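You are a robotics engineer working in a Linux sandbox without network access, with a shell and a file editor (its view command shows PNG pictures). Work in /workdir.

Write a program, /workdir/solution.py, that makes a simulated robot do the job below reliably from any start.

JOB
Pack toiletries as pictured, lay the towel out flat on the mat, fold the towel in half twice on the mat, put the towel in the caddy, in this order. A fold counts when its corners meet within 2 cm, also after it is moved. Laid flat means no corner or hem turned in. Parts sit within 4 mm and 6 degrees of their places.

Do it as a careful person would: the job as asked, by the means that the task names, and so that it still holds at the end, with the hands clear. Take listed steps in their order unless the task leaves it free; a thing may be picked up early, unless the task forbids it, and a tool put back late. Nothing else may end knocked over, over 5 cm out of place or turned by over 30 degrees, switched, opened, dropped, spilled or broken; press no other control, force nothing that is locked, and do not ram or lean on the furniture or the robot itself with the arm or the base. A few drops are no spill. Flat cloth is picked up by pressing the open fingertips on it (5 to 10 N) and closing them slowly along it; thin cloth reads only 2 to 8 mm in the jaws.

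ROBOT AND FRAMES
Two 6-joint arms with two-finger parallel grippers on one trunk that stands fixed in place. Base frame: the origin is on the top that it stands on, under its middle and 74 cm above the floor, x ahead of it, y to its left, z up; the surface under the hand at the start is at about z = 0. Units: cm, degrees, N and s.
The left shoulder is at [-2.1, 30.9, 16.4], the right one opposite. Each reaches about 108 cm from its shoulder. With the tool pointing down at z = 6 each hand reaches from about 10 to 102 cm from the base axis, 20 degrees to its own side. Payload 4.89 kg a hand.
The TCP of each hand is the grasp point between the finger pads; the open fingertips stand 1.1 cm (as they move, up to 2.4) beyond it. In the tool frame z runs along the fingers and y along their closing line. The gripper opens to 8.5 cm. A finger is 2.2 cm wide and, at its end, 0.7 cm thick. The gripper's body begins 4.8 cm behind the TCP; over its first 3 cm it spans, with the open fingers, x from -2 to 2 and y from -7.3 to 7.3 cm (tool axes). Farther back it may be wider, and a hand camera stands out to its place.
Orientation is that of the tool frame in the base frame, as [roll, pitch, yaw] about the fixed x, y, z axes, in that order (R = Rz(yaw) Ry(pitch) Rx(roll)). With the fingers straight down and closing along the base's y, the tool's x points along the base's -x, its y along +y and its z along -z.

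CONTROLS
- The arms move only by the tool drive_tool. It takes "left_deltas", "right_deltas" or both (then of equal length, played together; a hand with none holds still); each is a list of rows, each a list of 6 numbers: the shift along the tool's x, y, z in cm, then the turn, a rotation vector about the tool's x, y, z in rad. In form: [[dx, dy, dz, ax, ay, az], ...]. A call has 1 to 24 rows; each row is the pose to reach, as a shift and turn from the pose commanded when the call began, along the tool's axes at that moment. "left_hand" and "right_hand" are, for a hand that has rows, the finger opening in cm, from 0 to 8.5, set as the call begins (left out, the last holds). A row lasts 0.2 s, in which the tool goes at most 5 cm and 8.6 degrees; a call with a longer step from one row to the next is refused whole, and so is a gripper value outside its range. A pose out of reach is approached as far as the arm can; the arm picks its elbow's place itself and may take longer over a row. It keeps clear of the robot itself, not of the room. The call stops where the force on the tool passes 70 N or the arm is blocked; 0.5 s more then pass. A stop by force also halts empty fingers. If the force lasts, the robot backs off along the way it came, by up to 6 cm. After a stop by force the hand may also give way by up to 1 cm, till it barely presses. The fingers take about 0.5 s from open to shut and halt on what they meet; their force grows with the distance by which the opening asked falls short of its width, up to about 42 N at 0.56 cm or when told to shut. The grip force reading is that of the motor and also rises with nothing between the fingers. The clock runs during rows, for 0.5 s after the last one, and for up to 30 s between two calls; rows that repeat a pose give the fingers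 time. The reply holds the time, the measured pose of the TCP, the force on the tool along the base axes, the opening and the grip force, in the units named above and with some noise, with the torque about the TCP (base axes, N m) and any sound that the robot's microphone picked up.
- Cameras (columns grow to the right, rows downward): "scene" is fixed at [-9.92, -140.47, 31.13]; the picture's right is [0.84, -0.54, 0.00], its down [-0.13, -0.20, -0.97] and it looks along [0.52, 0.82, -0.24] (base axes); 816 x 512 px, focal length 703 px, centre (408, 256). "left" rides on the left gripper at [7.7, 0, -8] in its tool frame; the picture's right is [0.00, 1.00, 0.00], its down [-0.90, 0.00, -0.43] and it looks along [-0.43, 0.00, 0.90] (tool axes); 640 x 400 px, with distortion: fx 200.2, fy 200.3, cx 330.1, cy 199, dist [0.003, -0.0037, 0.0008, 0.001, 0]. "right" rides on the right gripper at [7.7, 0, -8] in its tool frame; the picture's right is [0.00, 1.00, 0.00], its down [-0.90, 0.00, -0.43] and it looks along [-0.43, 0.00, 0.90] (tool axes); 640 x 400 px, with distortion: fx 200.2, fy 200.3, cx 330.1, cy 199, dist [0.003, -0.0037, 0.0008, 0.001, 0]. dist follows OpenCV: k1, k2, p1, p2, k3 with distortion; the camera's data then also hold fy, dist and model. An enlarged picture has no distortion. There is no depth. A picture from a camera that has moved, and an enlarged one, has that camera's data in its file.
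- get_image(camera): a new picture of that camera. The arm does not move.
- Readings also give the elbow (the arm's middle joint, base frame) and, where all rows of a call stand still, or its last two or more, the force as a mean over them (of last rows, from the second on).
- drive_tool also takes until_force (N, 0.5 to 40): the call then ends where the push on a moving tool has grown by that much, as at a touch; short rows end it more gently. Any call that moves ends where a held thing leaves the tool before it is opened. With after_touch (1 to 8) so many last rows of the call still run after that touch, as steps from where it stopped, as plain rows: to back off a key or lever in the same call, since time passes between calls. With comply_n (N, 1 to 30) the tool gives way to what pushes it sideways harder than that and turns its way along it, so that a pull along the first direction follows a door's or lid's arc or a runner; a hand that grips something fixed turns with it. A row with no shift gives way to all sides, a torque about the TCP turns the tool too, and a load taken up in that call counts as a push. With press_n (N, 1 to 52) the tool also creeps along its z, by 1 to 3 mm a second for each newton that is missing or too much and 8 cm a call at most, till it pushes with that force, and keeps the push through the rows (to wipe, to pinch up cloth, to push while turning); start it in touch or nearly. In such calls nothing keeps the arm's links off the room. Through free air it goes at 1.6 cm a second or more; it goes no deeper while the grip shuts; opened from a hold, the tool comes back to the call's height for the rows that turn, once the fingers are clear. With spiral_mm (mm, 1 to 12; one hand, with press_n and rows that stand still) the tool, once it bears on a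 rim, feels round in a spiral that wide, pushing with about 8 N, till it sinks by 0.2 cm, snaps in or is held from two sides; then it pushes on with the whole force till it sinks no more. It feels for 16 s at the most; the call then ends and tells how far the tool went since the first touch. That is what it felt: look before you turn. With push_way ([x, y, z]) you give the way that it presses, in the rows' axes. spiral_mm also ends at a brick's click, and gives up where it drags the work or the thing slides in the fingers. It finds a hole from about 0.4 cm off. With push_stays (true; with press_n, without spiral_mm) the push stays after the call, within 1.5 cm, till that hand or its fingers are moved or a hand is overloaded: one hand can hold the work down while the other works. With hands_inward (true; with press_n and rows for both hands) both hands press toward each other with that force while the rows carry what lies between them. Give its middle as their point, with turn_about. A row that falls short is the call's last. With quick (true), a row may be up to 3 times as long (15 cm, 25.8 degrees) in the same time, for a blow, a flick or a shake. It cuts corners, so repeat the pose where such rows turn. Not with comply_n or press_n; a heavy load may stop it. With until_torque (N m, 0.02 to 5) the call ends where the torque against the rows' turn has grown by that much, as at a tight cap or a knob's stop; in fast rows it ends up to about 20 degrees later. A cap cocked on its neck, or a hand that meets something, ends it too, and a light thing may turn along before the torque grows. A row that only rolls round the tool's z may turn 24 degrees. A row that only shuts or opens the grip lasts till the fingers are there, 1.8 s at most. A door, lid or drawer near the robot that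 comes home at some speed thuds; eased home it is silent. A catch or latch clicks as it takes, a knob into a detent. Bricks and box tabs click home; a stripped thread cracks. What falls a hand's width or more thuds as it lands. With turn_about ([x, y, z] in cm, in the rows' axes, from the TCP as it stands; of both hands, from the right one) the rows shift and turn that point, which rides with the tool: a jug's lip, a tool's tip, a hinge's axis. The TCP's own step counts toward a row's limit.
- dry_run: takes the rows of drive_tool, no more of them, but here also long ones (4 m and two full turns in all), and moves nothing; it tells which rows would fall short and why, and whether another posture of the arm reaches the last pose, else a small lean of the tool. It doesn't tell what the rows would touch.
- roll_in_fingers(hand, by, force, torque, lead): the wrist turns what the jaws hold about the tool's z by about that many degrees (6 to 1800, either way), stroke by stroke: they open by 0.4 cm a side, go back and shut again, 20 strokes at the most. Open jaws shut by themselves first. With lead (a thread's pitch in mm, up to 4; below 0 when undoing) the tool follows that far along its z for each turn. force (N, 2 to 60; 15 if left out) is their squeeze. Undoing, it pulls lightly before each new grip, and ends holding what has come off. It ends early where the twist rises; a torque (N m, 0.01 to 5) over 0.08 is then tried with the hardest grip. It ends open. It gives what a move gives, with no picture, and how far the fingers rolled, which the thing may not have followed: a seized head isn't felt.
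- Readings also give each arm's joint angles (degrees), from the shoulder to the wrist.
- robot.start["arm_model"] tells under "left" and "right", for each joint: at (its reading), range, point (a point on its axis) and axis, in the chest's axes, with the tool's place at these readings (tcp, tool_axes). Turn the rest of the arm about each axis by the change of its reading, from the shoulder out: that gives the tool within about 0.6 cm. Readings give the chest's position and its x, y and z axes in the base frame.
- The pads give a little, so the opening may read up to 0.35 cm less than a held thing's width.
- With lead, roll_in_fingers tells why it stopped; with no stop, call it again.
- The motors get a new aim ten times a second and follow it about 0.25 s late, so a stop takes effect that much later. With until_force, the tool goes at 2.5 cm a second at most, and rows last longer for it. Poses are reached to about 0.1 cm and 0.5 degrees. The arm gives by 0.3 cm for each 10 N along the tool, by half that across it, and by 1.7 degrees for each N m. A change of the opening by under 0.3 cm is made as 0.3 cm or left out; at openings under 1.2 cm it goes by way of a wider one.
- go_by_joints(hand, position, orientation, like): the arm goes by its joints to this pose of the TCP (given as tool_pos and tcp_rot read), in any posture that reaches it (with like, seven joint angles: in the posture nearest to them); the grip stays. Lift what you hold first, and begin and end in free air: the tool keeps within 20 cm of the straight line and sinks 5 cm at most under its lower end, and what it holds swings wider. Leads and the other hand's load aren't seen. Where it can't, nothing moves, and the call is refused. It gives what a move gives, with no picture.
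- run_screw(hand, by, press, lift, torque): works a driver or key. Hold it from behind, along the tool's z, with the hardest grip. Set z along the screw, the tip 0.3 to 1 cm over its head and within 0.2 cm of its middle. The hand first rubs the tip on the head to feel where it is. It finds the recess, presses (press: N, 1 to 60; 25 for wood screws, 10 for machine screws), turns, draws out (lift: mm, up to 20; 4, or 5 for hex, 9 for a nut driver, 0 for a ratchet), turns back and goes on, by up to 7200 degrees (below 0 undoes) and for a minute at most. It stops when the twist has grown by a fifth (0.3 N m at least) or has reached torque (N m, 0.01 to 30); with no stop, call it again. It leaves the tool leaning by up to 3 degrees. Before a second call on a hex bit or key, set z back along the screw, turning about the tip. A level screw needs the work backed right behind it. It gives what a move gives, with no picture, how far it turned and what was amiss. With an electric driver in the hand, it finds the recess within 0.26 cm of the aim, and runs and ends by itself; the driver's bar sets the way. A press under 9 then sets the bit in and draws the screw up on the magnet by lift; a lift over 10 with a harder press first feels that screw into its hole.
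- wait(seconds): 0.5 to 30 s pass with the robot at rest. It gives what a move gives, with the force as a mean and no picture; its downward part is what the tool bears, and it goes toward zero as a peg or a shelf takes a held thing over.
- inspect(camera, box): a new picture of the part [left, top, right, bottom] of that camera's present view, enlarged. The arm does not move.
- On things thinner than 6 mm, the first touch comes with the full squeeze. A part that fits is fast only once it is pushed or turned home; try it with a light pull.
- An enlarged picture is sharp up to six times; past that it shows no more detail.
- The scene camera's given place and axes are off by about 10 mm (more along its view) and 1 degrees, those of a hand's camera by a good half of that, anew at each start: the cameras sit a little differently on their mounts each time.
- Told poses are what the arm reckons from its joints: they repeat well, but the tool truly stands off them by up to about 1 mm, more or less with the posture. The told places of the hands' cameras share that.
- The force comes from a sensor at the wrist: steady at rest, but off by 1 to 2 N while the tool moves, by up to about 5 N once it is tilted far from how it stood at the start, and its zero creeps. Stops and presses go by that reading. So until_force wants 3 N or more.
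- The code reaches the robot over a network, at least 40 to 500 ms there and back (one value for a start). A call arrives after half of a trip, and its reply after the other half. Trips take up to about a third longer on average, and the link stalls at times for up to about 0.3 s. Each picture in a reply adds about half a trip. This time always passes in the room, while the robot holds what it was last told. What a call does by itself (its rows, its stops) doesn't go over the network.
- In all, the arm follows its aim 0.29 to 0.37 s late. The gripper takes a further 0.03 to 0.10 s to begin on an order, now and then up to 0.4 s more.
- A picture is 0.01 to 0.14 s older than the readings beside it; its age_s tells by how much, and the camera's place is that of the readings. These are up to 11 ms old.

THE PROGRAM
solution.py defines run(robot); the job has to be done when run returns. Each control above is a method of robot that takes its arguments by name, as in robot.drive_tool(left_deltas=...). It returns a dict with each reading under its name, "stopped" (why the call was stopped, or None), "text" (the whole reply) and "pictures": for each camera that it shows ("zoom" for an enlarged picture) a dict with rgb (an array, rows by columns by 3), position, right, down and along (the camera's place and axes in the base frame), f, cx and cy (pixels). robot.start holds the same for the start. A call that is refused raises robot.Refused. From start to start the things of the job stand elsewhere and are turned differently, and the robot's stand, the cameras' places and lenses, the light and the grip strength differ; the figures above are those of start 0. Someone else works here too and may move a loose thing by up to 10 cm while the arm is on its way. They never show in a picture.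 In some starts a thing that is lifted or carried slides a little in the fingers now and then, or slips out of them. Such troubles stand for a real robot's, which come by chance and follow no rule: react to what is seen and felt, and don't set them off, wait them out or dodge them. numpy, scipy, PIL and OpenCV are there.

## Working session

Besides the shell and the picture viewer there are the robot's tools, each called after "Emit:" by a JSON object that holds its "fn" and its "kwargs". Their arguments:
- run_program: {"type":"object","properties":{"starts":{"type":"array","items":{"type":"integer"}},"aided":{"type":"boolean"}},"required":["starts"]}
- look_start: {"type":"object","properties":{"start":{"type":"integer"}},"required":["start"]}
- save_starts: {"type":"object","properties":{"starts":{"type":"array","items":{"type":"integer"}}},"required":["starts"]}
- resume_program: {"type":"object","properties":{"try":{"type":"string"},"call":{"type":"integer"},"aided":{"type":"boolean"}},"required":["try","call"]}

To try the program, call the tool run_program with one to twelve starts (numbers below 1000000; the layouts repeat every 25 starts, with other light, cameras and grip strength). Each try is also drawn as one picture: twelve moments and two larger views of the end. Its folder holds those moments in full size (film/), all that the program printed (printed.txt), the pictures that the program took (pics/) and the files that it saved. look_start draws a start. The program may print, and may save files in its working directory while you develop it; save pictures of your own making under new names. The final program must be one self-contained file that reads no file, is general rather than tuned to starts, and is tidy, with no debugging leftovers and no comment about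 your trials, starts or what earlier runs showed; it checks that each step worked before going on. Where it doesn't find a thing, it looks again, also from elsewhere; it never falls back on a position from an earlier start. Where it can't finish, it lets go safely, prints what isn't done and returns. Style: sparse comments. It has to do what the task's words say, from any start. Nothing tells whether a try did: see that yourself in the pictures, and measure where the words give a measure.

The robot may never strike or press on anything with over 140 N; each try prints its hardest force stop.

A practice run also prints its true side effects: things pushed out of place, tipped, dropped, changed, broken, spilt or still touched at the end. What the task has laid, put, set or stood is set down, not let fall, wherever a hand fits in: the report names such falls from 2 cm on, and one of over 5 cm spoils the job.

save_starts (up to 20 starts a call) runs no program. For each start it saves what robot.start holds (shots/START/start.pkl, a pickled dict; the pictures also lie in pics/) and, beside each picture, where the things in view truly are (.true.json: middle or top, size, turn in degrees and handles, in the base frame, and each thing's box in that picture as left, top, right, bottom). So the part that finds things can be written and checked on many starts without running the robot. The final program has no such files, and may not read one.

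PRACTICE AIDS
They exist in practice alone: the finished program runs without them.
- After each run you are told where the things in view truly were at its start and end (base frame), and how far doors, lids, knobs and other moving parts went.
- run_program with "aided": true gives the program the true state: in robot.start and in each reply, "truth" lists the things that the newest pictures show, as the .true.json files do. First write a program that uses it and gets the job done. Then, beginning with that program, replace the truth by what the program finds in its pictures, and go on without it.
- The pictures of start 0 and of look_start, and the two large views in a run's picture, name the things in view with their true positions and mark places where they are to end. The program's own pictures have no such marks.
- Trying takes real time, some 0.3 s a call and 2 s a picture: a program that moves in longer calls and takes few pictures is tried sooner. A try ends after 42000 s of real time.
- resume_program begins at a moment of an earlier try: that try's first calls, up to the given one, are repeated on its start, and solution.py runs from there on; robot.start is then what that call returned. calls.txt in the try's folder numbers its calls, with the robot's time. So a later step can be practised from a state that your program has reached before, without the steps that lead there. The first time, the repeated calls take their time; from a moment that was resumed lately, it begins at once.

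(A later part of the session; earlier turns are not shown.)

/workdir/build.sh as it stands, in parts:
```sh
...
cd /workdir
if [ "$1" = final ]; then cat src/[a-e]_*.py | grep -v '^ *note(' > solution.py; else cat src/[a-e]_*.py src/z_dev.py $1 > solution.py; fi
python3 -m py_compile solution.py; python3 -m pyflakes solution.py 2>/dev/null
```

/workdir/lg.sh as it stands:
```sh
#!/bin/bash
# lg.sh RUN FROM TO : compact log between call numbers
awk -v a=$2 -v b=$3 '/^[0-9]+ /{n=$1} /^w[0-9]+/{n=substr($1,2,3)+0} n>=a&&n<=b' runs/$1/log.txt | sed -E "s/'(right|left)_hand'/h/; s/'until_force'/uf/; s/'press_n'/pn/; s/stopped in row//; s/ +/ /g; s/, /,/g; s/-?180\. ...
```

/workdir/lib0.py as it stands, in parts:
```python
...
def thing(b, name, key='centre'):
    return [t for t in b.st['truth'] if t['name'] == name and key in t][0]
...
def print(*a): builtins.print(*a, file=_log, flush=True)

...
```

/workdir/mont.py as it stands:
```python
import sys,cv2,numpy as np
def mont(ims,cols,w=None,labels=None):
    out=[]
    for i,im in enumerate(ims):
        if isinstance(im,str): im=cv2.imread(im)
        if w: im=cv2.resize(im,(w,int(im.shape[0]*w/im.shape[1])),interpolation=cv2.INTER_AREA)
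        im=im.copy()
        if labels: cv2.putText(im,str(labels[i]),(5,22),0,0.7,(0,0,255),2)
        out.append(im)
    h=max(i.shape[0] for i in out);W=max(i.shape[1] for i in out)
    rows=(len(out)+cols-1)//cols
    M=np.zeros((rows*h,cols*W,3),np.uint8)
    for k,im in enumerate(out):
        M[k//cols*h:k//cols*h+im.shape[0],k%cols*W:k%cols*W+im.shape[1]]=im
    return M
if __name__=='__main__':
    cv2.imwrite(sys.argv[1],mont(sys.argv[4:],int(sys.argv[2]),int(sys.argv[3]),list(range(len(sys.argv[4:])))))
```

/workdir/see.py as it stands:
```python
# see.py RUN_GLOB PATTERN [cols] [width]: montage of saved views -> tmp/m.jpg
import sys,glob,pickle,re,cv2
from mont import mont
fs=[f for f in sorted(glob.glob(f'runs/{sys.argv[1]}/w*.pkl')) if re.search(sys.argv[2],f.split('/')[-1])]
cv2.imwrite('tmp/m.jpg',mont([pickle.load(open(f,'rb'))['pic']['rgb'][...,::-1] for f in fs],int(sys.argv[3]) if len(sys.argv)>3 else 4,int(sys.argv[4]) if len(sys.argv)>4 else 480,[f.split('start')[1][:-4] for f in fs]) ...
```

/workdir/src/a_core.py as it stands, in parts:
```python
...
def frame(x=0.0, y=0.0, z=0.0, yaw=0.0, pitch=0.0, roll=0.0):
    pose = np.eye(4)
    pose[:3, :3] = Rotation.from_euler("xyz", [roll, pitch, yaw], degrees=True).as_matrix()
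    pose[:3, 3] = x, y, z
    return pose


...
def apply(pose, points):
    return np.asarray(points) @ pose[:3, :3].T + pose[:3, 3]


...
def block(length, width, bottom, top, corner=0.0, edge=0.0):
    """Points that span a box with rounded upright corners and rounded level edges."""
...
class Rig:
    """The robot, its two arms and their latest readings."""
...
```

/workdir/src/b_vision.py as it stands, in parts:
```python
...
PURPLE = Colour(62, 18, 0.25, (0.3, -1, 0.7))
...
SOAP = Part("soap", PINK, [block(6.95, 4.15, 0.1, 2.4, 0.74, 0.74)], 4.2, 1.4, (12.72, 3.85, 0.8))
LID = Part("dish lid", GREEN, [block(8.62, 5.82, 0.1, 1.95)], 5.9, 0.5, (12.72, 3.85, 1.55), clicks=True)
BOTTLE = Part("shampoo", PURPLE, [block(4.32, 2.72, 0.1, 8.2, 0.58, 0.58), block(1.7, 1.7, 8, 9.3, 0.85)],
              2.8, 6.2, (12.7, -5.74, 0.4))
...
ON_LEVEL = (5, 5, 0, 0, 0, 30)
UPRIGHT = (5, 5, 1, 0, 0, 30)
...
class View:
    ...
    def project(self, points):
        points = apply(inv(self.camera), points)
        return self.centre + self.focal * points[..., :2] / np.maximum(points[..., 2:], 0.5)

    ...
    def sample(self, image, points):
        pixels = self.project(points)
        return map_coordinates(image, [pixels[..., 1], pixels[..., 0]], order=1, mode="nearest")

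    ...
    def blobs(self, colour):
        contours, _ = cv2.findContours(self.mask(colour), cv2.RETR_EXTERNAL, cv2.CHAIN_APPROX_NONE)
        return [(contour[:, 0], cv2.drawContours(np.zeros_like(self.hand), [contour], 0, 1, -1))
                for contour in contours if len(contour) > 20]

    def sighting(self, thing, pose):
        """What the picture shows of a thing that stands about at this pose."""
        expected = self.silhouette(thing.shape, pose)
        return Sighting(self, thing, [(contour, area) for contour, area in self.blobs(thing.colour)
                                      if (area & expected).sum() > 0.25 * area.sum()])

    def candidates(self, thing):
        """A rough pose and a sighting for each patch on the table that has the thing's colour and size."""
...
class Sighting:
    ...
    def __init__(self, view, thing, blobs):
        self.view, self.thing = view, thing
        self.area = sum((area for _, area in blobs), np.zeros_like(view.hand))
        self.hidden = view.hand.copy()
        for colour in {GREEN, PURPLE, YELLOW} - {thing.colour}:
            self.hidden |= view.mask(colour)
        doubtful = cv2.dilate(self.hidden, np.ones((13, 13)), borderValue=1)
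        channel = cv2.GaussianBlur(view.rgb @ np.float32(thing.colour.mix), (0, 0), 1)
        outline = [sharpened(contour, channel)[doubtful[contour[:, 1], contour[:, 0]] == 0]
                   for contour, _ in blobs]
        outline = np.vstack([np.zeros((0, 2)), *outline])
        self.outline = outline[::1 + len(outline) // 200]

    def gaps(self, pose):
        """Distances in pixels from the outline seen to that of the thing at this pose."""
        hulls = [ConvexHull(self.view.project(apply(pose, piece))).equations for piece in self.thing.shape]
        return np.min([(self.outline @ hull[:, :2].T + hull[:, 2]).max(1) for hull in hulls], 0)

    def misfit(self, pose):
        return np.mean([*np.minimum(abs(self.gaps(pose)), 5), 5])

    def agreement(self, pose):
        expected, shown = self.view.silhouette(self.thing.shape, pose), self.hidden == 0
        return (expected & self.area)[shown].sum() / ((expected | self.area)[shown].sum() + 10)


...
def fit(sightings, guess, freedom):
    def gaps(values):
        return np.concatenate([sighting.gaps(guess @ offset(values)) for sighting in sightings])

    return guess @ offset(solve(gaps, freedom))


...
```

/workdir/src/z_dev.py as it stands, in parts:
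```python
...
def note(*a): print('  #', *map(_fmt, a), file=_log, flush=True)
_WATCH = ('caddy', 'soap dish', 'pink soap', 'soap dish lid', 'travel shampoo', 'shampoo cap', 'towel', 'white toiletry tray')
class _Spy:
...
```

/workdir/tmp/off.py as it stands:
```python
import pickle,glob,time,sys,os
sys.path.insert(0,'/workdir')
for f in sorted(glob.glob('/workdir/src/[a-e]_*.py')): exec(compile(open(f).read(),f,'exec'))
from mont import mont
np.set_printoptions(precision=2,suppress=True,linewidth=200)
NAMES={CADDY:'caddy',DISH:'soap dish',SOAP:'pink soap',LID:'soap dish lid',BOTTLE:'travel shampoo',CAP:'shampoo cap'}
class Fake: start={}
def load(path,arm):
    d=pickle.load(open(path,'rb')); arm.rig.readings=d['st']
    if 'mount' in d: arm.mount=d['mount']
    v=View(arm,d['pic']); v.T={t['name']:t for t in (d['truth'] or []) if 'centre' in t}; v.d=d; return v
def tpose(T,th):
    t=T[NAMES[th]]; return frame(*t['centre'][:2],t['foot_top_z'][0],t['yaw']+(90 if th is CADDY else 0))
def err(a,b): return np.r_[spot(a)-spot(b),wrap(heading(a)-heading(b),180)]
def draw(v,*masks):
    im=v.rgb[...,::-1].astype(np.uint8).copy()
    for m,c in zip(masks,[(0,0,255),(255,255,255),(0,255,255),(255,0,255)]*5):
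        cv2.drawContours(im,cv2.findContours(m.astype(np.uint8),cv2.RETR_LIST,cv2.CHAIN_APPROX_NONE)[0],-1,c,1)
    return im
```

View /workdir/tmp/m.jpg

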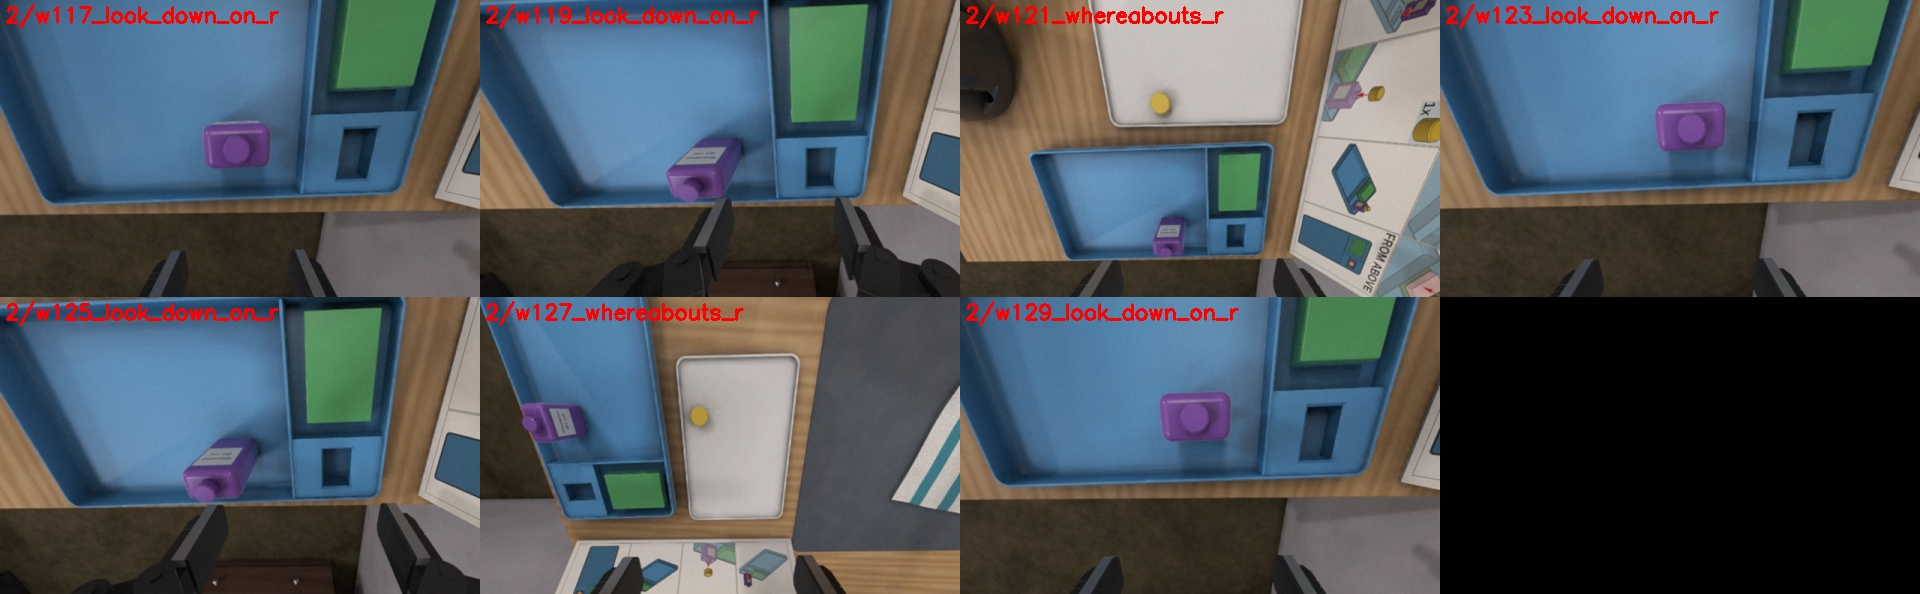

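```bash
cd /workdir && ./lg.sh 021_start19 102 176 | grep -vE "^w|look_down|SETBACK|rise"; python3 see.py 021_start19 'w1(1[6-9]|[2-6])' 5 400; for s in 9 14; do python3 - <<E
import pickle,glob
E
./lg.sh 021_start$s 0 200 | grep -E "^[0-9]" | awk '{split($0,a,"F=\\["); split(a[2],f,"[],]"); if ((f[1]>2.5||f[1]<-2.5||f[2]>2.5||f[2]<-2.5) && $0 !~ /pn/) print}'; done; ./lg.sh 021_start14 74 100 | grep -vE "^w|SETB"
```

```text
103 whereabouts r t=217.3 p=[38.06,-31.11,26.02] r=[90.0] F=[0.7,0.2,-0.2] o=8.48 g=0.0 {h: 8.5} 
 # upright shampoo cap [ 24.52 -20.68 -0.04 10.13] 2.42
 # other [ 25.04 -21.08 1.73 108.65] 89.71 0.78
 # resettle shampoo cap [ 24.79 -20.33 1.74 -71.35] [1.58 2.54 2.54] 0 False
109 resettle r t=226.3 p=[24.85,-20.39,14.47] r=[-179.7,-0.3,108.8] F=[0.6,1.0,1.0] o=4.8 g=0.0 {h: 4.7} 
110 grip r t=231.9 p=[24.78,-20.27,3.19] r=[-179.7,-0.3,108.8] F=[0.1,0.4,0.4] o=4.8 g=0.0 {uf: 6} 
111 grip r t=234.1 p=[24.78,-20.27,3.19] r=[-179.7,-0.3,108.3] F=[0.1,0.0,-0.7] o=2.56 g=28.3 {h: 1.8} 
 = shampoo cap [24.8,-20.4,1.7] 19.0 90
112 carry r t=238.4 p=[37.35,-34.18,7.3] r=[180.0,-0.3,86.9] F=[0.0,0.9,0.4] o=2.56 g=27.7 
 = shampoo cap [37.3,-34.3,5.8] -3.0 90
113 put_down r t=241.8 p=[37.35,-34.17,3.18] r=[180.0,-0.3,86.9] F=[0.9,-0.3,1.0] o=2.52 g=28.1 {uf: 4} STOP row 13 (right hand): touch 
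 = shampoo cap [37.4,-34.3,1.7] -3.0 90
114 put_down r t=243.1 p=[37.35,-34.17,3.17] r=[180.0,-0.3,86.9] F=[0.7,-0.2,0.4] o=4.16 g=0.0 {h: 4.1} 
115 resettle r t=245.4 p=[37.39,-34.15,8.18] r=[180.0,-0.3,86.9] F=[1.1,0.3,-0.5] o=4.16 g=0.1 
 # upright shampoo cap [ 37.36 -34.29 0.63 179.2 ] 2.35
 # other [ 37.31 -35.08 1.55 115.25] 86.17 0.67
 # resettle shampoo cap [ 37.35 -34.29 1.6 -93.84] [1.58 2.54 2.54] 55 False
121 resettle r t=256.2 p=[37.16,-35.97,14.52] r=[166.9,-58.0,97.3] F=[0.9,2.1,1.7] o=4.76 g=0.0 {h: 4.7} 
122 grip r t=262.0 p=[37.12,-35.88,3.13] r=[166.2,-58.1,97.9] F=[0.9,2.1,2.2] o=4.76 g=0.1 {uf: 6} STOP row 5 (right hand): touch 
123 make_room r t=263.7 p=[37.21,-35.22,2.82] r=[166.1,-58.2,98.0] F=[1.4,0.9,1.4] o=4.76 g=0.1 {pn: 6} 
 # blocked [-0.23,0.06,0.15] [ 0.99 -0.07]
125 make_room r t=268.5 p=[37.18,-34.39,8.25] r=[86.0] F=[-0.4,-0.6,-0.1] o=0.0 g=21.7 {uf: 6,h: 0.0} 
126 make_room r t=271.3 p=[37.28,-34.38,5.32] r=[86.1] F=[0.2,0.7,1.2] o=0.0 g=19.0 {uf: 4} STOP row 10 (right hand): touch 
127 make_room r t=273.8 p=[39.71,-34.57,5.16] r=[-179.8,0.2,86.1] F=[-0.1,0.4,0.4] o=0.0 g=21.3 {pn: 3} 
 = shampoo cap [38.2,-34.3,1.7] 176.0 90
 # upright shampoo cap [ 38.19 -34.42 0.45 -87.68] 2.60
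 # other [ 38.22 -33.67 1.53 -54.51] 76.87 0.93
 # resettle shampoo cap [ 38.18 -34.44 1.71 -97.17] [1.58 2.54 2.54] 0 False
133 resettle r t=284.2 p=[38.65,-34.16,14.46] r=[-164.2,13.3,86.5] F=[-1.2,0.3,0.3] o=4.76 g=0.2 {h: 4.7} 
134 grip r t=289.9 p=[38.53,-34.11,3.38] r=[-164.2,13.3,86.5] F=[-0.3,1.0,2.6] o=4.76 g=0.1 {uf: 6} STOP row 5 (right hand): touch 
 = soap dish [49.6,-34.0,1.2] -93.0 0
 = travel shampoo [49.0,-43.6,5.0] -93.0 0
135 grip r t=292.1 p=[38.53,-34.11,3.39] r=[-164.2,13.3,86.5] F=[0.4,1.1,1.6] o=2.56 g=28.5 {h: 1.8} 
 = soap dish [49.6,-34.0,1.3] -93.0 0
 = travel shampoo [49.0,-43.6,5.1] -93.0 0
 = shampoo cap [38.0,-34.2,1.7] 173.0 91
136 carry r t=294.6 p=[37.24,-34.34,7.63] r=[-179.7,0.3,87.1] F=[1.2,0.2,0.3] o=2.56 g=28.2 
 = shampoo cap [37.2,-34.1,5.9] 132.0 77
137 put_down r t=297.9 p=[37.25,-34.29,3.57] r=[-179.7,0.3,87.1] F=[1.3,0.8,0.9] o=2.56 g=28.2 {uf: 4} STOP row 13 (right hand): touch 
 = shampoo cap [37.2,-34.1,1.8] 133.0 77
138 put_down r t=299.2 p=[37.14,-34.36,3.57] r=[-179.7,0.3,87.1] F=[0.8,0.7,-0.2] o=4.16 g=0.0 {h: 4.2} 
 = shampoo cap [36.4,-33.7,1.7] -3.0 90
139 resettle r t=301.6 p=[37.14,-34.32,8.63] r=[-179.7,0.3,87.1] F=[0.6,-0.1,0.1] o=4.16 g=0.0 
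 # upright shampoo cap [ 36.44 -33.72 0.6 156.88] 2.74
 # other [ 36.47 -33.05 1.69 29.78] 74.06 1.16
 # resettle shampoo cap [ 36.44 -33.81 1.9 -89.47] [1.58 2.54 2.54] 55 False
145 resettle r t=311.6 p=[36.23,-35.04,14.55] r=[168.3,-38.1,97.8] F=[2.0,1.5,1.7] o=4.76 g=0.0 {h: 4.7} 
146 grip r t=317.2 p=[36.19,-34.97,3.46] r=[168.4,-38.1,97.8] F=[0.7,1.6,1.2] o=4.76 g=0.1 {uf: 6} 
147 grip r t=319.4 p=[36.19,-34.97,3.46] r=[167.8,-38.4,98.2] F=[0.9,1.6,1.5] o=2.52 g=28.5 {h: 1.8} 
 = shampoo cap [36.5,-33.6,1.7] -1.0 90
148 carry r t=323.1 p=[37.0,-40.11,4.59] r=[-179.6,34.9,87.5] F=[0.7,1.1,-0.7] o=2.52 g=27.5 
 = shampoo cap [36.9,-41.5,2.8] -77.0 167
149 put_down r t=325.0 p=[37.07,-40.13,3.31] r=[-179.7,34.9,87.4] F=[1.3,-0.2,1.1] o=2.52 g=28.0 {uf: 4} STOP row 6 (right hand): touch 
 = caddy [36.7,-37.3,1.6] -93.0 0
 = pink soap [49.6,-34.2,2.0] -93.0 0
 = shampoo cap [37.0,-41.5,1.6] -77.0 167
150 put_down r t=326.3 p=[37.06,-40.13,3.31] r=[-179.7,34.9,87.4] F=[1.0,-0.2,0.1] o=4.16 g=0.0 {h: 4.1} 
 = shampoo cap [37.0,-41.2,1.3] -77.0 180
151 resettle r t=328.7 p=[37.17,-37.27,7.41] r=[-179.7,34.9,87.4] F=[0.3,-0.6,-0.2] o=4.16 g=0.1 
 # upright shampoo cap [ 36.99 -41.25 0.5 171.32] 0.98
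 # other [ 36.85 -41.48 0.46 76.74] 12.62 0.90
 # hollow shampoo cap 9.93
 # resettle shampoo cap [ 36.99 -41.25 1.29 -8.68] [2.54 2.54 1.58] 0 False
157 resettle r t=340.9 p=[36.97,-41.29,14.45] r=[171.7] F=[0.8,0.8,0.5] o=4.76 g=0.0 {h: 4.7} 
158 grip r t=346.5 p=[36.99,-41.31,3.22] r=[-179.5,0.0,171.2] F=[0.6,0.2,0.8] o=4.72 g=0.0 {uf: 6} 
159 grip r t=348.7 p=[36.99,-41.31,3.26] r=[-179.6,0.0,171.2] F=[0.3,1.4,0.8] o=2.56 g=28.2 {h: 1.8} 
 = shampoo cap [37.0,-41.3,1.3] -77.0 180
160 carry r t=353.0 p=[37.29,-34.32,7.32] r=[-179.7,-0.4,86.9] F=[1.3,0.5,0.7] o=2.56 g=28.2 
 = shampoo cap [37.3,-34.3,5.4] -161.0 179
161 put_down r t=356.3 p=[37.28,-34.31,3.27] r=[-179.7,-0.4,86.9] F=[1.3,1.3,1.8] o=2.56 g=27.9 {uf: 4} STOP row 13 (right hand): touch 
 = shampoo cap [37.3,-34.3,1.3] -162.0 180
162 put_down r t=357.6 p=[37.27,-34.31,3.26] r=[-179.7,-0.4,86.9] F=[1.1,0.7,0.6] o=4.16 g=0.1 {h: 4.2} 
163 resettle r t=359.7 p=[37.27,-34.31,8.31] r=[-179.7,-0.4,86.9] F=[1.1,0.9,-0.2] o=4.16 g=0.0 
 # upright shampoo cap [ 37.28 -34.27 0.5 -174.61] 1.19
 # other [ 37.16 -34.52 0.47 -85.27] 13.61 1.04
 # hollow shampoo cap 9.69
 # resettle shampoo cap [ 37.28 -34.27 1.29 5.39] [2.54 2.54 1.58] 0 False
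169 resettle r t=371.7 p=[37.23,-34.3,14.52] r=[-175.0] F=[1.0,1.1,-0.1] o=4.76 g=0.0 {h: 4.7} 
170 grip r t=377.4 p=[37.31,-34.3,3.18] r=[-174.5] F=[1.1,0.4,0.4] o=4.76 g=0.1 {uf: 6} 
171 grip r t=379.8 p=[37.3,-34.29,3.2] r=[-179.8,0.2,-174.6] F=[0.6,0.1,1.1] o=2.52 g=28.2 {h: 1.8} 
172 carry r t=384.5 p=[37.27,-34.3,7.27] r=[-179.5,0.0,87.1] F=[0.8,0.0,-0.4] o=2.52 g=28.4 
 = shampoo cap [37.2,-34.3,5.4] 100.0 179
173 put_down r t=387.8 p=[37.31,-34.33,3.18] r=[-179.5,0.0,87.2] F=[0.4,0.3,1.3] o=2.52 g=28.2 {uf: 4} STOP row 13 (right hand): touch 
 = shampoo cap [37.3,-34.3,1.3] 100.0 180
174 put_down r t=389.1 p=[37.3,-34.33,3.17] r=[-179.5,0.0,87.2] F=[0.5,0.1,0.3] o=4.16 g=0.1 {h: 4.1} 
175 resettle r t=391.5 p=[37.34,-34.29,8.17] r=[-179.5,0.0,87.2] F=[-0.1,0.2,0.2] o=4.16 g=0.0 
10
74 press_home r t=164.5 p=[45.75,-87.15,7.36] r=[91.1] F=[0.3,-0.1,-0.7] o=0.0 g=31.3 {h: 0.0} 
75 press_home r t=166.8 p=[45.85,-87.03,6.13] r=[91.2] F=[0.1,-0.6,0.9] o=0.0 g=30.4 {uf: 5} STOP row 7 (right hand): touch 
 = soap dish [45.8,-87.2,1.2] -89.0 0
 = soap dish lid [45.9,-87.3,2.7] -89.0 0
 # top [0.04 0.05 0.23]
76 press_home r t=168.7 p=[45.88,-87.06,6.07] r=[179.9,0.2,91.1] F=[0.1,3.6,19.2] o=0.0 g=30.3 {pn: 20} 
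 # push [0.07 0.02 0.17]
77 press_home r t=170.4 p=[45.89,-87.02,5.94] r=[91.1] F=[-3.5,7.4,33.6] o=0.0 g=29.6 {pn: 35} ['heard: snap']
 = soap dish [45.9,-87.2,1.2] -89.0 0
 = soap dish lid [45.9,-87.2,2.6] -89.0 0
 # push [0.08 0.06 0.04]
78 rise r t=172.3 p=[45.82,-87.05,8.37] r=[-180.0,-0.3,91.1] F=[0.4,-0.2,-0.8] o=0.0 g=31.3 
 = soap dish [45.8,-87.2,1.3] -89.0 0
 = soap dish lid [45.8,-87.2,2.6] -89.0 0
79 look_down_on r t=174.6 p=[45.85,-92.8,14.53] r=[90.3] F=[0.5,0.6,-0.6] o=0.0 g=31.6 
 # seated dish lid [-0.09 0.01 0. ] [ 0. 0. -0.01] 0.99 0.26 [ 33.27 -91.18 0. 0.9 ]
81 look_down_on r t=177.5 p=[45.94,-82.18,14.51] r=[-180.0,0.3,89.9] F=[-0.2,-0.7,-0.4] o=0.0 g=31.4 
83 look_down_on r t=180.3 p=[38.85,-75.96,14.5] r=[-179.7,-0.2,89.9] F=[0.2,-0.7,0.1] o=0.0 g=31.7 
 # upright shampoo [ 46.04 -76.51 0.32 -0.41] 0.93
 # other [ 46.05 -76.99 0.33 -0.15] 3.84 0.88
85 pick r t=187.0 p=[46.08,-76.53,14.46] r=[179.9] F=[0.1,-0.3,-0.5] o=4.4 g=0.0 {h: 4.4} 
86 pick r t=188.6 p=[46.01,-76.52,13.43] r=[179.4] F=[0.1,-0.2,-0.1] o=4.4 g=0.0 {uf: 8} 
 # close [ 46.03 -76.58 0.18 0.54] [[1.61 0.92] [0.7 0.96] [0.59 0.95]]
88 grip r t=192.3 p=[46.02,-76.51,8.6] r=[-179.6] F=[0.2,-0.3,-0.2] o=4.4 g=0.0 {uf: 6} 
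89 grip r t=194.7 p=[46.02,-76.51,8.64] r=[-179.6] F=[0.2,0.0,-0.6] o=2.81 g=39.3 {h: 2.1} 
 = travel shampoo [46.0,-76.5,5.1] 0.0 0
90 carry r t=196.6 p=[44.77,-79.2,13.08] r=[179.7,0.0,169.0] F=[0.4,-0.3,-0.4] o=2.08 g=0.3 STOP row 6 (right hand): the held thing left the tool; the commanded pose is now the measured one 
 = travel shampoo [46.3,-76.6,5.1] -2.0 0
91 rise r t=198.0 p=[44.76,-79.19,14.5] r=[169.0] F=[0.1,-0.2,-0.6] o=2.08 g=0.0 
92 look_down_on r t=201.8 p=[36.06,-102.59,14.44] r=[90.1] F=[0.8,-0.2,-0.2] o=2.08 g=0.0 
94 whereabouts r t=205.5 p=[38.05,-85.15,26.02] r=[90.1] F=[0.0,-0.6,-0.4] o=8.48 g=0.0 {h: 8.5} 
96 look_down_on r t=208.7 p=[47.19,-82.25,14.44] r=[-179.8,0.3,89.6] F=[0.4,-0.8,0.1] o=8.48 g=0.1 
98 look_down_on r t=211.5 p=[38.72,-76.03,14.52] r=[-180.0,-0.2,90.2] F=[1.2,-0.1,-0.2] o=8.48 g=0.0 
 # upright shampoo [ 46.31 -76.52 0.3 177.83] 0.95
 # other [ 46.31 -76.95 0.32 -1.94] 3.48 0.88
100 pick r t=217.2 p=[46.32,-76.54,14.51] r=[178.1] F=[0.3,-0.3,-0.3] o=4.36 g=0.1 {h: 4.4} 
```

View /workdir/tmp/m.jpg

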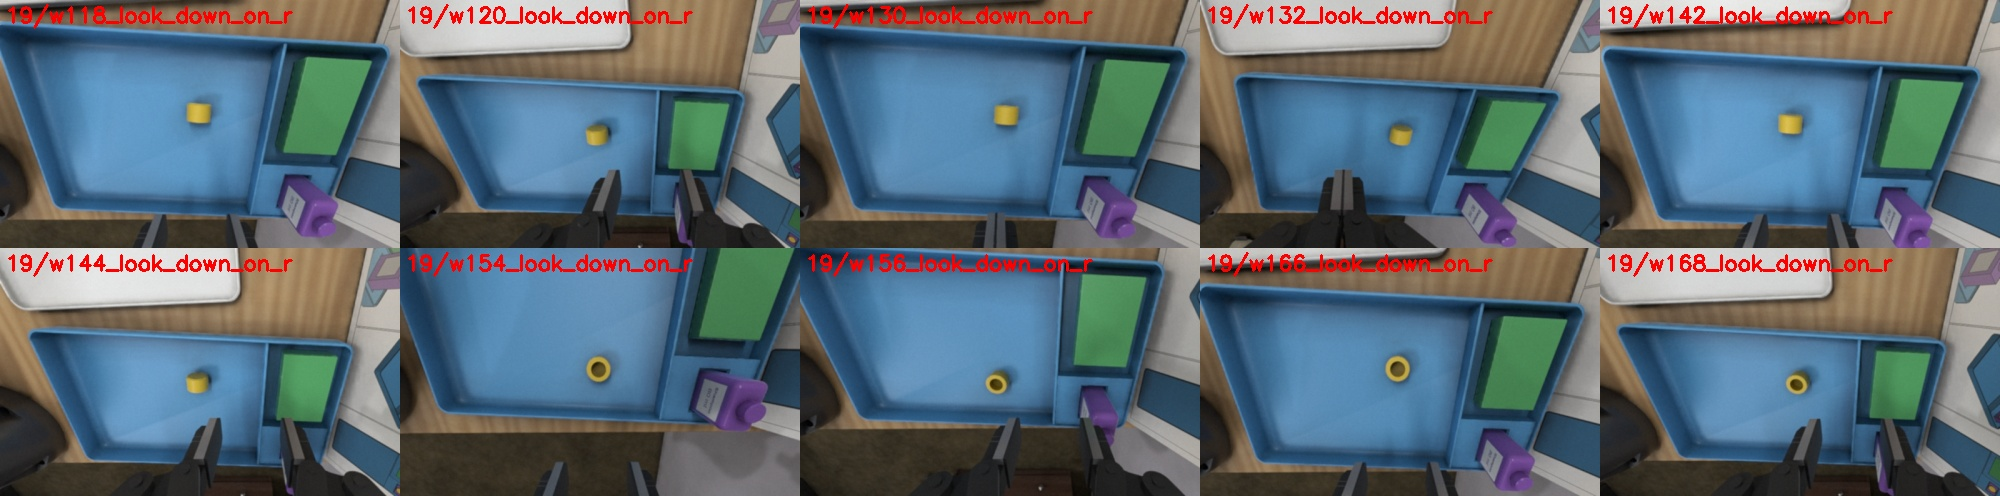

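```bash
cd /workdir && ls runs/021_start9 runs/021_start9/pics | grep -v pkl | head -20; ./lg.sh 021_start9 0 200 | grep -E "^[0-9]" | awk '{split($5,a,"[][,]"); if (a[2]>45.9) print}' | cut -c1-120 | head -5;  ./lg.sh 021_start14 52 70 | grep -vE "^w|SETB"; grep -E "caddy \[" runs/021_start0/log.txt -B3 | cut -c1-200 | tail -20
```

```text
runs/021_start9:
calls.txt
film
film.png
log.txt
pics
printed.txt
solution.py

runs/021_start9/pics:
000_left.json
000_left.png
000_right.json
000_right.png
000_scene.json
000_scene.png
005_zoom.json
005_zoom.png
008_zoom.json
008_zoom.png
1 run l t=1.8 p=[47.4,-2.96,37.99] r=[-179.9] F=[-0.3,0.5,0.1] o=8.52 g=0.0 
23 place r t=58.3 p=[46.25,-89.82,7.79] r=[86.7] F=[-0.5,-0.2,-0.1] o=5.2 g=32.1 
24 place r t=62.7 p=[46.33,-89.74,3.61] r=[87.2] F=[-0.5,-0.3,0.8] o=5.2 g=32.1 {uf: 5} STOP row 16 (right hand): touch 
25 place r t=65.1 p=[46.38,-89.86,3.6] r=[87.1] F=[-2.2,1.9,11.2] o=5.2 g=31.8 {pn: 12} 
26 place r t=67.0 p=[46.38,-89.86,3.58] r=[87.2] F=[-0.5,-0.3,-0.1] o=6.0 g=0.1 {h: 6.0} 
52 pick r t=116.9 p=[48.35,-68.37,14.49] r=[180.0,0.4,89.8] F=[0.0,-0.3,-0.5] o=7.52 g=0.1 {h: 7.5} 
53 pick r t=121.7 p=[48.34,-68.39,5.72] r=[89.8] F=[0.2,0.0,0.2] o=7.48 g=0.0 {uf: 8} 
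 = soap dish lid [39.1,-69.9,1.5] -91.0 0
 # close [ 48.33 -68.39 0.42 89.84] [[0.16 0.98] [1.18 0.96] [5. 0. ]]
55 rise r t=124.6 p=[48.32,-68.35,14.47] r=[89.8] F=[-0.5,0.1,-0.5] o=7.52 g=0.0 
56 look_down_on r t=126.6 p=[48.29,-74.06,14.47] r=[89.8] F=[0.4,0.4,0.1] o=7.48 g=0.1 
58 look_down_on r t=129.8 p=[32.27,-68.77,14.5] r=[90.3] F=[0.7,0.1,-0.6] o=7.52 g=0.0 
 # upright dish lid [ 39.09 -69.86 0.39 89.16] 0.77
 # hollow dish lid 0.50
 # hollow dish lid 0.50
60 pick r t=132.4 p=[39.03,-69.82,14.51] r=[89.2] F=[-0.3,-0.3,-0.4] o=7.52 g=0.1 {h: 7.5} 
61 pick r t=137.2 p=[39.11,-69.91,5.63] r=[89.2] F=[-0.3,0.0,-0.4] o=7.48 g=0.0 {uf: 8} 
 # close [ 39.06 -69.84 0.38 89.25] [[0.4 0.98] [1.26 0.97] [0.39 0.99]]
63 grip r t=140.2 p=[39.08,-69.86,2.61] r=[89.2] F=[0.4,-0.4,-0.3] o=7.48 g=0.1 {uf: 6} 
64 grip r t=142.4 p=[39.08,-69.86,2.64] r=[89.2] F=[0.2,-0.3,-0.1] o=5.88 g=39.5 {h: 5.2} 
65 carry r t=147.3 p=[35.76,-87.16,6.86] r=[90.7] F=[0.0,0.1,-0.8] o=5.88 g=38.8 
 = soap dish lid [35.7,-87.3,5.7] -89.0 0
 # slid [0. 0. 0.] [ 33.17 -91.19 0. 1.15]
67 place r t=150.6 p=[45.85,-87.01,6.91] r=[179.7,0.2,91.2] F=[-0.2,0.1,-0.2] o=5.88 g=38.9 
 = soap dish lid [45.9,-87.1,5.7] -89.0 0
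68 place r t=153.9 p=[45.8,-87.09,4.26] r=[91.2] F=[0.6,0.2,1.1] o=5.88 g=38.7 {uf: 5} STOP row 12 (right hand): touch 
 = soap dish [45.8,-87.1,1.2] -89.0 0
 = soap dish lid [45.8,-87.2,3.1] -89.0 0
69 place r t=156.1 p=[45.81,-87.08,4.14] r=[-179.9,-0.8,91.2] F=[-0.9,4.7,11.6] o=5.88 g=38.9 {pn: 12} 
 = soap dish lid [45.8,-87.2,2.9] -89.0 1
 # press [0. 0.02 0.33]
24 place r t=59.6 p=[42.16, -87.75, 4.21] r=[180.0, 0.0, 89.5] F=[-0.2, 0.7, 0.5] o=5.22 g=40.9 {'until_force': 5} STOP row 15 (right hand): touch 
      = caddy [29.3, -91.5, 1.6] -90.0 0
      = soap dish [42.1, -87.8, 1.7] -90.0 0
25 place r t=61.8 p=[42.13, -87.87, 3.72] r=[179.9, 0.2, 89.5] F=[1.3, 1.4, 10.2] o=5.22 g=40.1 {'press_n': 12}  
      = caddy [29.3, -91.6, 1.6] -90.0 0
--
      = soap dish [42.1, -87.9, 1.2] -90.0 0
      = soap dish lid [42.1, -88.0, 3.0] -90.0 0
62 place r t=143.5 p=[42.08, -88.09, 4.23] r=[179.6, 0.2, 89.4] F=[-1.5, 1.2, 8.0] o=5.85 g=40.4 {'press_n': 12}  
      = caddy [29.3, -91.7, 1.6] -91.0 0
--
      = soap dish lid [42.1, -88.1, 2.7] -91.0 0
  # press [-0.01 -0.05  0.15]
63 place r t=145.4 p=[42.08, -88.08, 4.25] r=[179.5, 0.3, 89.4] F=[-1.9, 0.2, 0.5] o=6.73 g=0.1 {'right_hand': 6.7}  
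      = caddy [29.4, -91.7, 1.6] -91.0 0
--
82 place r t=185.1 p=[42.08, -97.73, 13.04] r=[179.9, -0.3, 88.8] F=[-1.0, 0.8, -0.7] o=2.81 g=40.6   
      = travel shampoo [42.1, -97.7, 9.3] -91.0 0
83 place r t=189.5 p=[42.16, -97.8, 8.86] r=[-179.5, -0.3, 88.9] F=[0.0, 0.3, 1.0] o=2.81 g=41.2 {'until_force': 5} STOP row 17 (right hand): touch 
      = caddy [29.4, -91.8, 1.6] -91.0 0
```

```bash
cd /workdir && for s in 9 14 6; do ./lg.sh 021_start$s 0 12 | grep -E "^[0-9]" | cut -c1-130; python3 -c "
import pickle,json,glob
d=pickle.load(open('shots/$s/start.pkl','rb')); print(d['right_tool_pos'],d['right_tcp_rot'])
for f in glob.glob('shots/$s/pics/*.true.json'):
    j=json.load(open(f)); j=j if isinstance(j,list) else j.get('things',j)
    print([t.get('centre') for t in j if 'leaflet' in t['name']])
"; done
```

```text
1 run l t=1.8 p=[47.4,-2.96,37.99] r=[-179.9] F=[-0.3,0.5,0.1] o=8.52 g=0.0 
1 run r t=1.8 p=[20.78,-91.69,37.98] r=[-180.0] F=[-0.4,0.2,-0.4] o=8.52 g=0.1 
2 run l t=6.7 p=[36.14,55.04,39.96] r=[-179.9] F=[-0.3,-0.4,-0.1] o=8.52 g=0.1 
3 find_caddy r t=11.0 p=[33.94,-45.04,40.0] r=[-180.0] F=[-0.3,-0.6,-0.4] o=8.52 g=0.0 
5 find_caddy r t=15.9 p=[39.05,-80.55,24.01] r=[-180.0] F=[0.0,0.2,0.3] o=8.52 g=0.0 
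7 find_caddy r t=22.6 p=[39.99,-82.51,22.01] r=[19.8] F=[0.5,0.0,0.1] o=8.52 g=0.0 
8 find_caddy r t=23.9 p=[39.99,-82.51,22.0] r=[19.9] F=[0.3,0.1,-0.2] o=8.52 g=0.1 
10 find_caddy r t=28.6 p=[45.17,-92.57,14.5] r=[90.1] F=[-0.3,-0.5,0.6] o=8.52 g=0.1 
12 look_down_on r t=32.9 p=[30.98,-74.19,14.47] r=[-179.8,0.3,90.1] F=[0.0,-0.7,0.0] o=8.52 g=0.0 
[20.81, -91.7, 26.53] [180.0, 0.0, -180.0]
[]
[]
[]
1 run l t=1.7 p=[38.47,-5.49,37.99] r=[-180.0] F=[-1.1,0.3,-0.3] o=8.53 g=0.0 
1 run r t=1.7 p=[20.78,-91.73,37.99] r=[180.0] F=[-0.2,0.3,-0.3] o=8.53 g=0.0 
2 run l t=6.5 p=[36.01,55.06,39.96] r=[-180.0] F=[-0.9,-0.3,0.1] o=8.53 g=0.0 
3 find_caddy r t=10.8 p=[33.93,-44.99,40.01] r=[180.0] F=[0.0,-0.3,-0.4] o=8.53 g=0.0 
5 find_caddy r t=15.4 p=[39.07,-80.86,23.98] r=[180.0] F=[0.0,0.2,-0.1] o=8.53 g=0.1 
7 find_caddy r t=21.8 p=[39.97,-82.78,22.02] r=[179.8,0.2,20.2] F=[-0.1,-0.1,-0.1] o=8.53 g=0.2 
8 find_caddy r t=23.1 p=[39.97,-82.78,22.01] r=[179.9,0.2,20.2] F=[-0.1,0.0,-0.1] o=8.53 g=0.0 
10 find_caddy r t=27.5 p=[44.15,-92.8,14.43] r=[-179.9,-0.4,89.8] F=[-0.3,0.3,0.7] o=8.53 g=0.1 
12 look_down_on r t=31.5 p=[31.5,-74.05,14.43] r=[89.8] F=[0.1,0.1,0.3] o=8.53 g=0.0 
[20.8, -91.76, 25.03] [180.0, 0.0, 180.0]
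[]
[]
[]
1 run l t=1.5 p=[47.14,-5.34,38.05] r=[180.0] F=[0.2,0.4,-0.1] o=8.52 g=0.1 
1 run r t=1.5 p=[40.77,-43.59,37.99] r=[-180.0] F=[0.4,-0.5,-0.7] o=8.52 g=0.2 
2 run l t=6.2 p=[35.96,55.0,39.93] r=[180.0] F=[-0.3,-0.3,0.0] o=8.52 g=0.0 
3 find_caddy r t=7.9 p=[34.02,-44.96,39.98] r=[-180.0] F=[0.2,0.4,-0.7] o=8.52 g=0.0 
5 find_caddy r t=11.8 p=[39.04,-80.48,24.05] r=[180.0] F=[0.9,0.5,-0.1] o=8.52 g=0.0 
7 find_caddy r t=17.4 p=[40.03,-82.3,22.02] r=[179.7,0.0,20.0] F=[0.1,0.1,-0.5] o=8.52 g=0.1 
8 find_caddy r t=18.3 p=[40.02,-82.29,22.03] r=[179.6,0.0,20.1] F=[-0.1,0.3,-0.4] o=8.52 g=0.0 
10 find_caddy r t=22.0 p=[44.46,-92.37,14.4] r=[90.0] F=[0.7,-0.8,0.5] o=8.52 g=0.1 
12 look_down_on r t=25.3 p=[31.0,-75.23,14.52] r=[90.0] F=[0.5,-0.6,-0.8] o=8.52 g=0.0 
[40.79, -43.6, 30.43] [-179.9, 0.2, 179.9]
[]
[]
[]
```

```bash
cd /workdir && python3 - <<'E'
p='src/b_vision.py'; s=open(p).read()
s=s.replace('''        contours, _ = cv2.findContours(self.mask(colour), cv2.RETR_EXTERNAL, cv2.CHAIN_APPROX_NONE)
''','''        """Contour and area of each patch of a colour; the bottle's is closed over its label."""
        mask = self.mask(colour)
        if colour is PURPLE:
            mask = cv2.morphologyEx(mask, cv2.MORPH_CLOSE, cv2.getStructuringElement(cv2.MORPH_ELLIPSE, (71, 71)))
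        contours, _ = cv2.findContours(mask, cv2.RETR_EXTERNAL, cv2.CHAIN_APPROX_NONE)
''')
s=s.replace('''        doubtful = cv2.dilate(self.hidden, np.ones((13, 13)), borderValue=1)
''','''        doubtful = cv2.dilate(self.hidden, np.ones((13, 13)), borderValue=1) | (1 - view.mask(thing.colour))
''')
s=s.replace("5.9, 0.5, (12.72","5.9, 0.85, (12.72")
open(p,'w').write(s)
p='src/z_dev.py'; s=open(p).read()
s=s.replace("'white toiletry tray')","'white toiletry tray', 'caddy leaflet', 'mosquito trap', 'emergency lantern', 'charging chart')")
open(p,'w').write(s)
E
cat > tmp/t9.py <<'E'
exec(open('/workdir/tmp/off.py').read())
from scipy.optimize import least_squares
p=BOTTLE; S=[]; ims=[]
for d in sorted(glob.glob('runs/021_*')):
    L=open(d+'/log.txt').read().split('\n'); arm=Rig(Fake).right
    i=[i for i,l in enumerate(L) if '# upright shampoo [' in l][0]
    names=[l for l in L[:i] if l.startswith('w')][-2:]+[l for l in L[i:] if l.startswith('w')][:1]
    vs=[load(f'{d}/{n}.pkl',arm) for n in names]; T=tpose(vs[1].T,p)
    t=time.time(); S.append(([v.sighting(p,T) for v in vs],T))
print(time.time()-t, vs[0].rgb.shape, vs[0].focal)
mk=lambda q:[block(q[0],q[1],q[2],q[3],q[4],q[4]),block(q[5],q[5],8,q[6],q[5]/2)]; x0=[4.32,2.72,.1,8.2,.58,1.7,9.3]; n=7
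def g(q):
    p.shape=mk(q)
    return np.concatenate([s.gaps(T@frame(q[n+3*i],q[n+1+3*i],0,q[n+2+3*i])) for i,(ss,T) in enumerate(S) for s in ss])
r=least_squares(g,np.r_[x0,np.zeros(3*len(S))],loss='cauchy',f_scale=.6,max_nfev=15)
print(p.name,r.x[:n],np.median(abs(r.fun)),r.x[n:].reshape(-1,3).mean(0))
for ss,T in S:
    e=fit(ss,T,UPRIGHT); print(err(e,T),np.array([s.misfit(e) for s in ss]))
arm=Rig(Fake).right
vs=[load(f'runs/021_start2/w{n}_look_down_on_r.pkl',arm) for n in (117,119)]; T=tpose(vs[0].T,p); ss=[v.candidates(p)[0][1] for v in vs]; e=fit(ss,T,UPRIGHT); print(err(e,T),[(s.misfit(e),s.agreement(e)) for s in ss],[len(v.candidates(p)) for v in vs])
E
OMP_NUM_THREADS=1 python3 tmp/t9.py
```

```text
0.5891916751861572 (397, 640, 3) 285.0
shampoo [ 4.34  2.73 -0.08  8.09  0.57  1.59  9.08] 0.3076566177528832 [0.02 0.01 0.07]
[ 0.01 -0.01  0.1   0.03] [0.26 0.4  0.23]
[ 0.   -0.02  0.05 -0.35] [1.42 0.27 0.41]
[ 0.04  0.01 -0.07  0.27] [1.68 0.35 1.33]
[-0.08 -0.   -0.06  0.59] [1.55 0.33 0.37]
[ 0.03  0.02 -0.06 -0.32] [1.39 0.43 0.2 ]
[-0.    0.04  0.05  0.03] [1.3  0.23 1.13]
[-0.05  0.05  0.01  0.47] [1.21 0.3  1.21]
[ 0.11  0.06 -0.03 -0.18] [1.31 0.26 1.08]
[ 0.04 -0.02 -0.01 -0.28] [0.64 0.26 1.17]
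[0.12 0.02 0.02 0.05] [1.39 0.37 0.25]
[-0.02 -0.02 -0.03  0.49] [1.2  0.42 1.33]
[ 0.01 -0.01  0.   -0.47] [1.58 0.31 0.45]
[-0.04  0.1   0.06 -0.03] [(np.float64(1.102909928828771), np.float64(0.9313744075829384)), (np.float64(2.412773050498198), np.float64(0.6084614165742355))] [1, 1]
```

```bash
cd /workdir && sed -i 's/block(4.32, 2.72, 0.1, 8.2, 0.58, 0.58), block(1.7, 1.7, 8, 9.3, 0.85)/block(4.34, 2.73, 0, 8.1, 0.57, 0.57), block(1.6, 1.6, 8, 9.1, 0.8)/' src/b_vision.py && cat > tmp/t10.py <<'E'
exec(open('/workdir/tmp/off.py').read())
ims=[];p=BOTTLE
for f in ['021_start2/w117_look_down_on_r','021_start2/w119_look_down_on_r','021_start2/w125_look_down_on_r','021_start14/w082_look_down_on_r','021_start14/w087_pick_r','021_start2/w073_look_down_on_r']:
    arm=Rig(Fake).right; v=load(f'runs/{f}.pkl',arm); T=tpose(v.T,p); s=v.sighting(p,T); e=fit([s],T,ON_LEVEL)
    u,w=v.project(apply(T,(0,0,5))).astype(int)
    im=cv2.resize(draw(v,v.mask(PURPLE))[max(0,w-70):w+70,u-70:u+70],None,fx=4,fy=4,interpolation=0)
    for q in s.outline: cv2.circle(im,tuple(((q-[u-70,max(0,w-70)]+.5)*4).astype(int)),1,(0,255,0),-1)
    ims.append(im)
    print([ (int(v.sample(v.hue,apply(T,[q]))[0]),round(float(v.sample(v.saturation,apply(T,[q]))[0]),2)) for q in [(0,0,9),(2.2,0,4),(-2.2,0,4),(0,1.4,1),(0,-1.4,1),(0,-1.4,4.2)]])
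cv2.imwrite('tmp/m.jpg',mont(ims,6,330))
E
OMP_NUM_THREADS=1 python3 tmp/t10.py
```

```text
[(57, 0.81), (56, 0.72), (56, 0.77), (57, 0.8), (110, 0.18), (89, 0.27)]
[(57, 0.64), (75, 0.44), (89, 0.54), (68, 0.7), (84, 0.57), (111, 0.08)]
[(58, 0.64), (83, 0.25), (86, 0.54), (68, 0.71), (84, 0.57), (121, 0.07)]
[(58, 0.77), (57, 0.74), (57, 0.72), (54, 0.16), (58, 0.77), (58, 0.79)]
[(59, 0.69), (57, 0.61), (56, 0.5), (53, 0.37), (56, 0.56), (57, 0.73)]
[(56, 0.76), (57, 0.73), (57, 0.72), (49, 0.18), (57, 0.76), (57, 0.77)]
```

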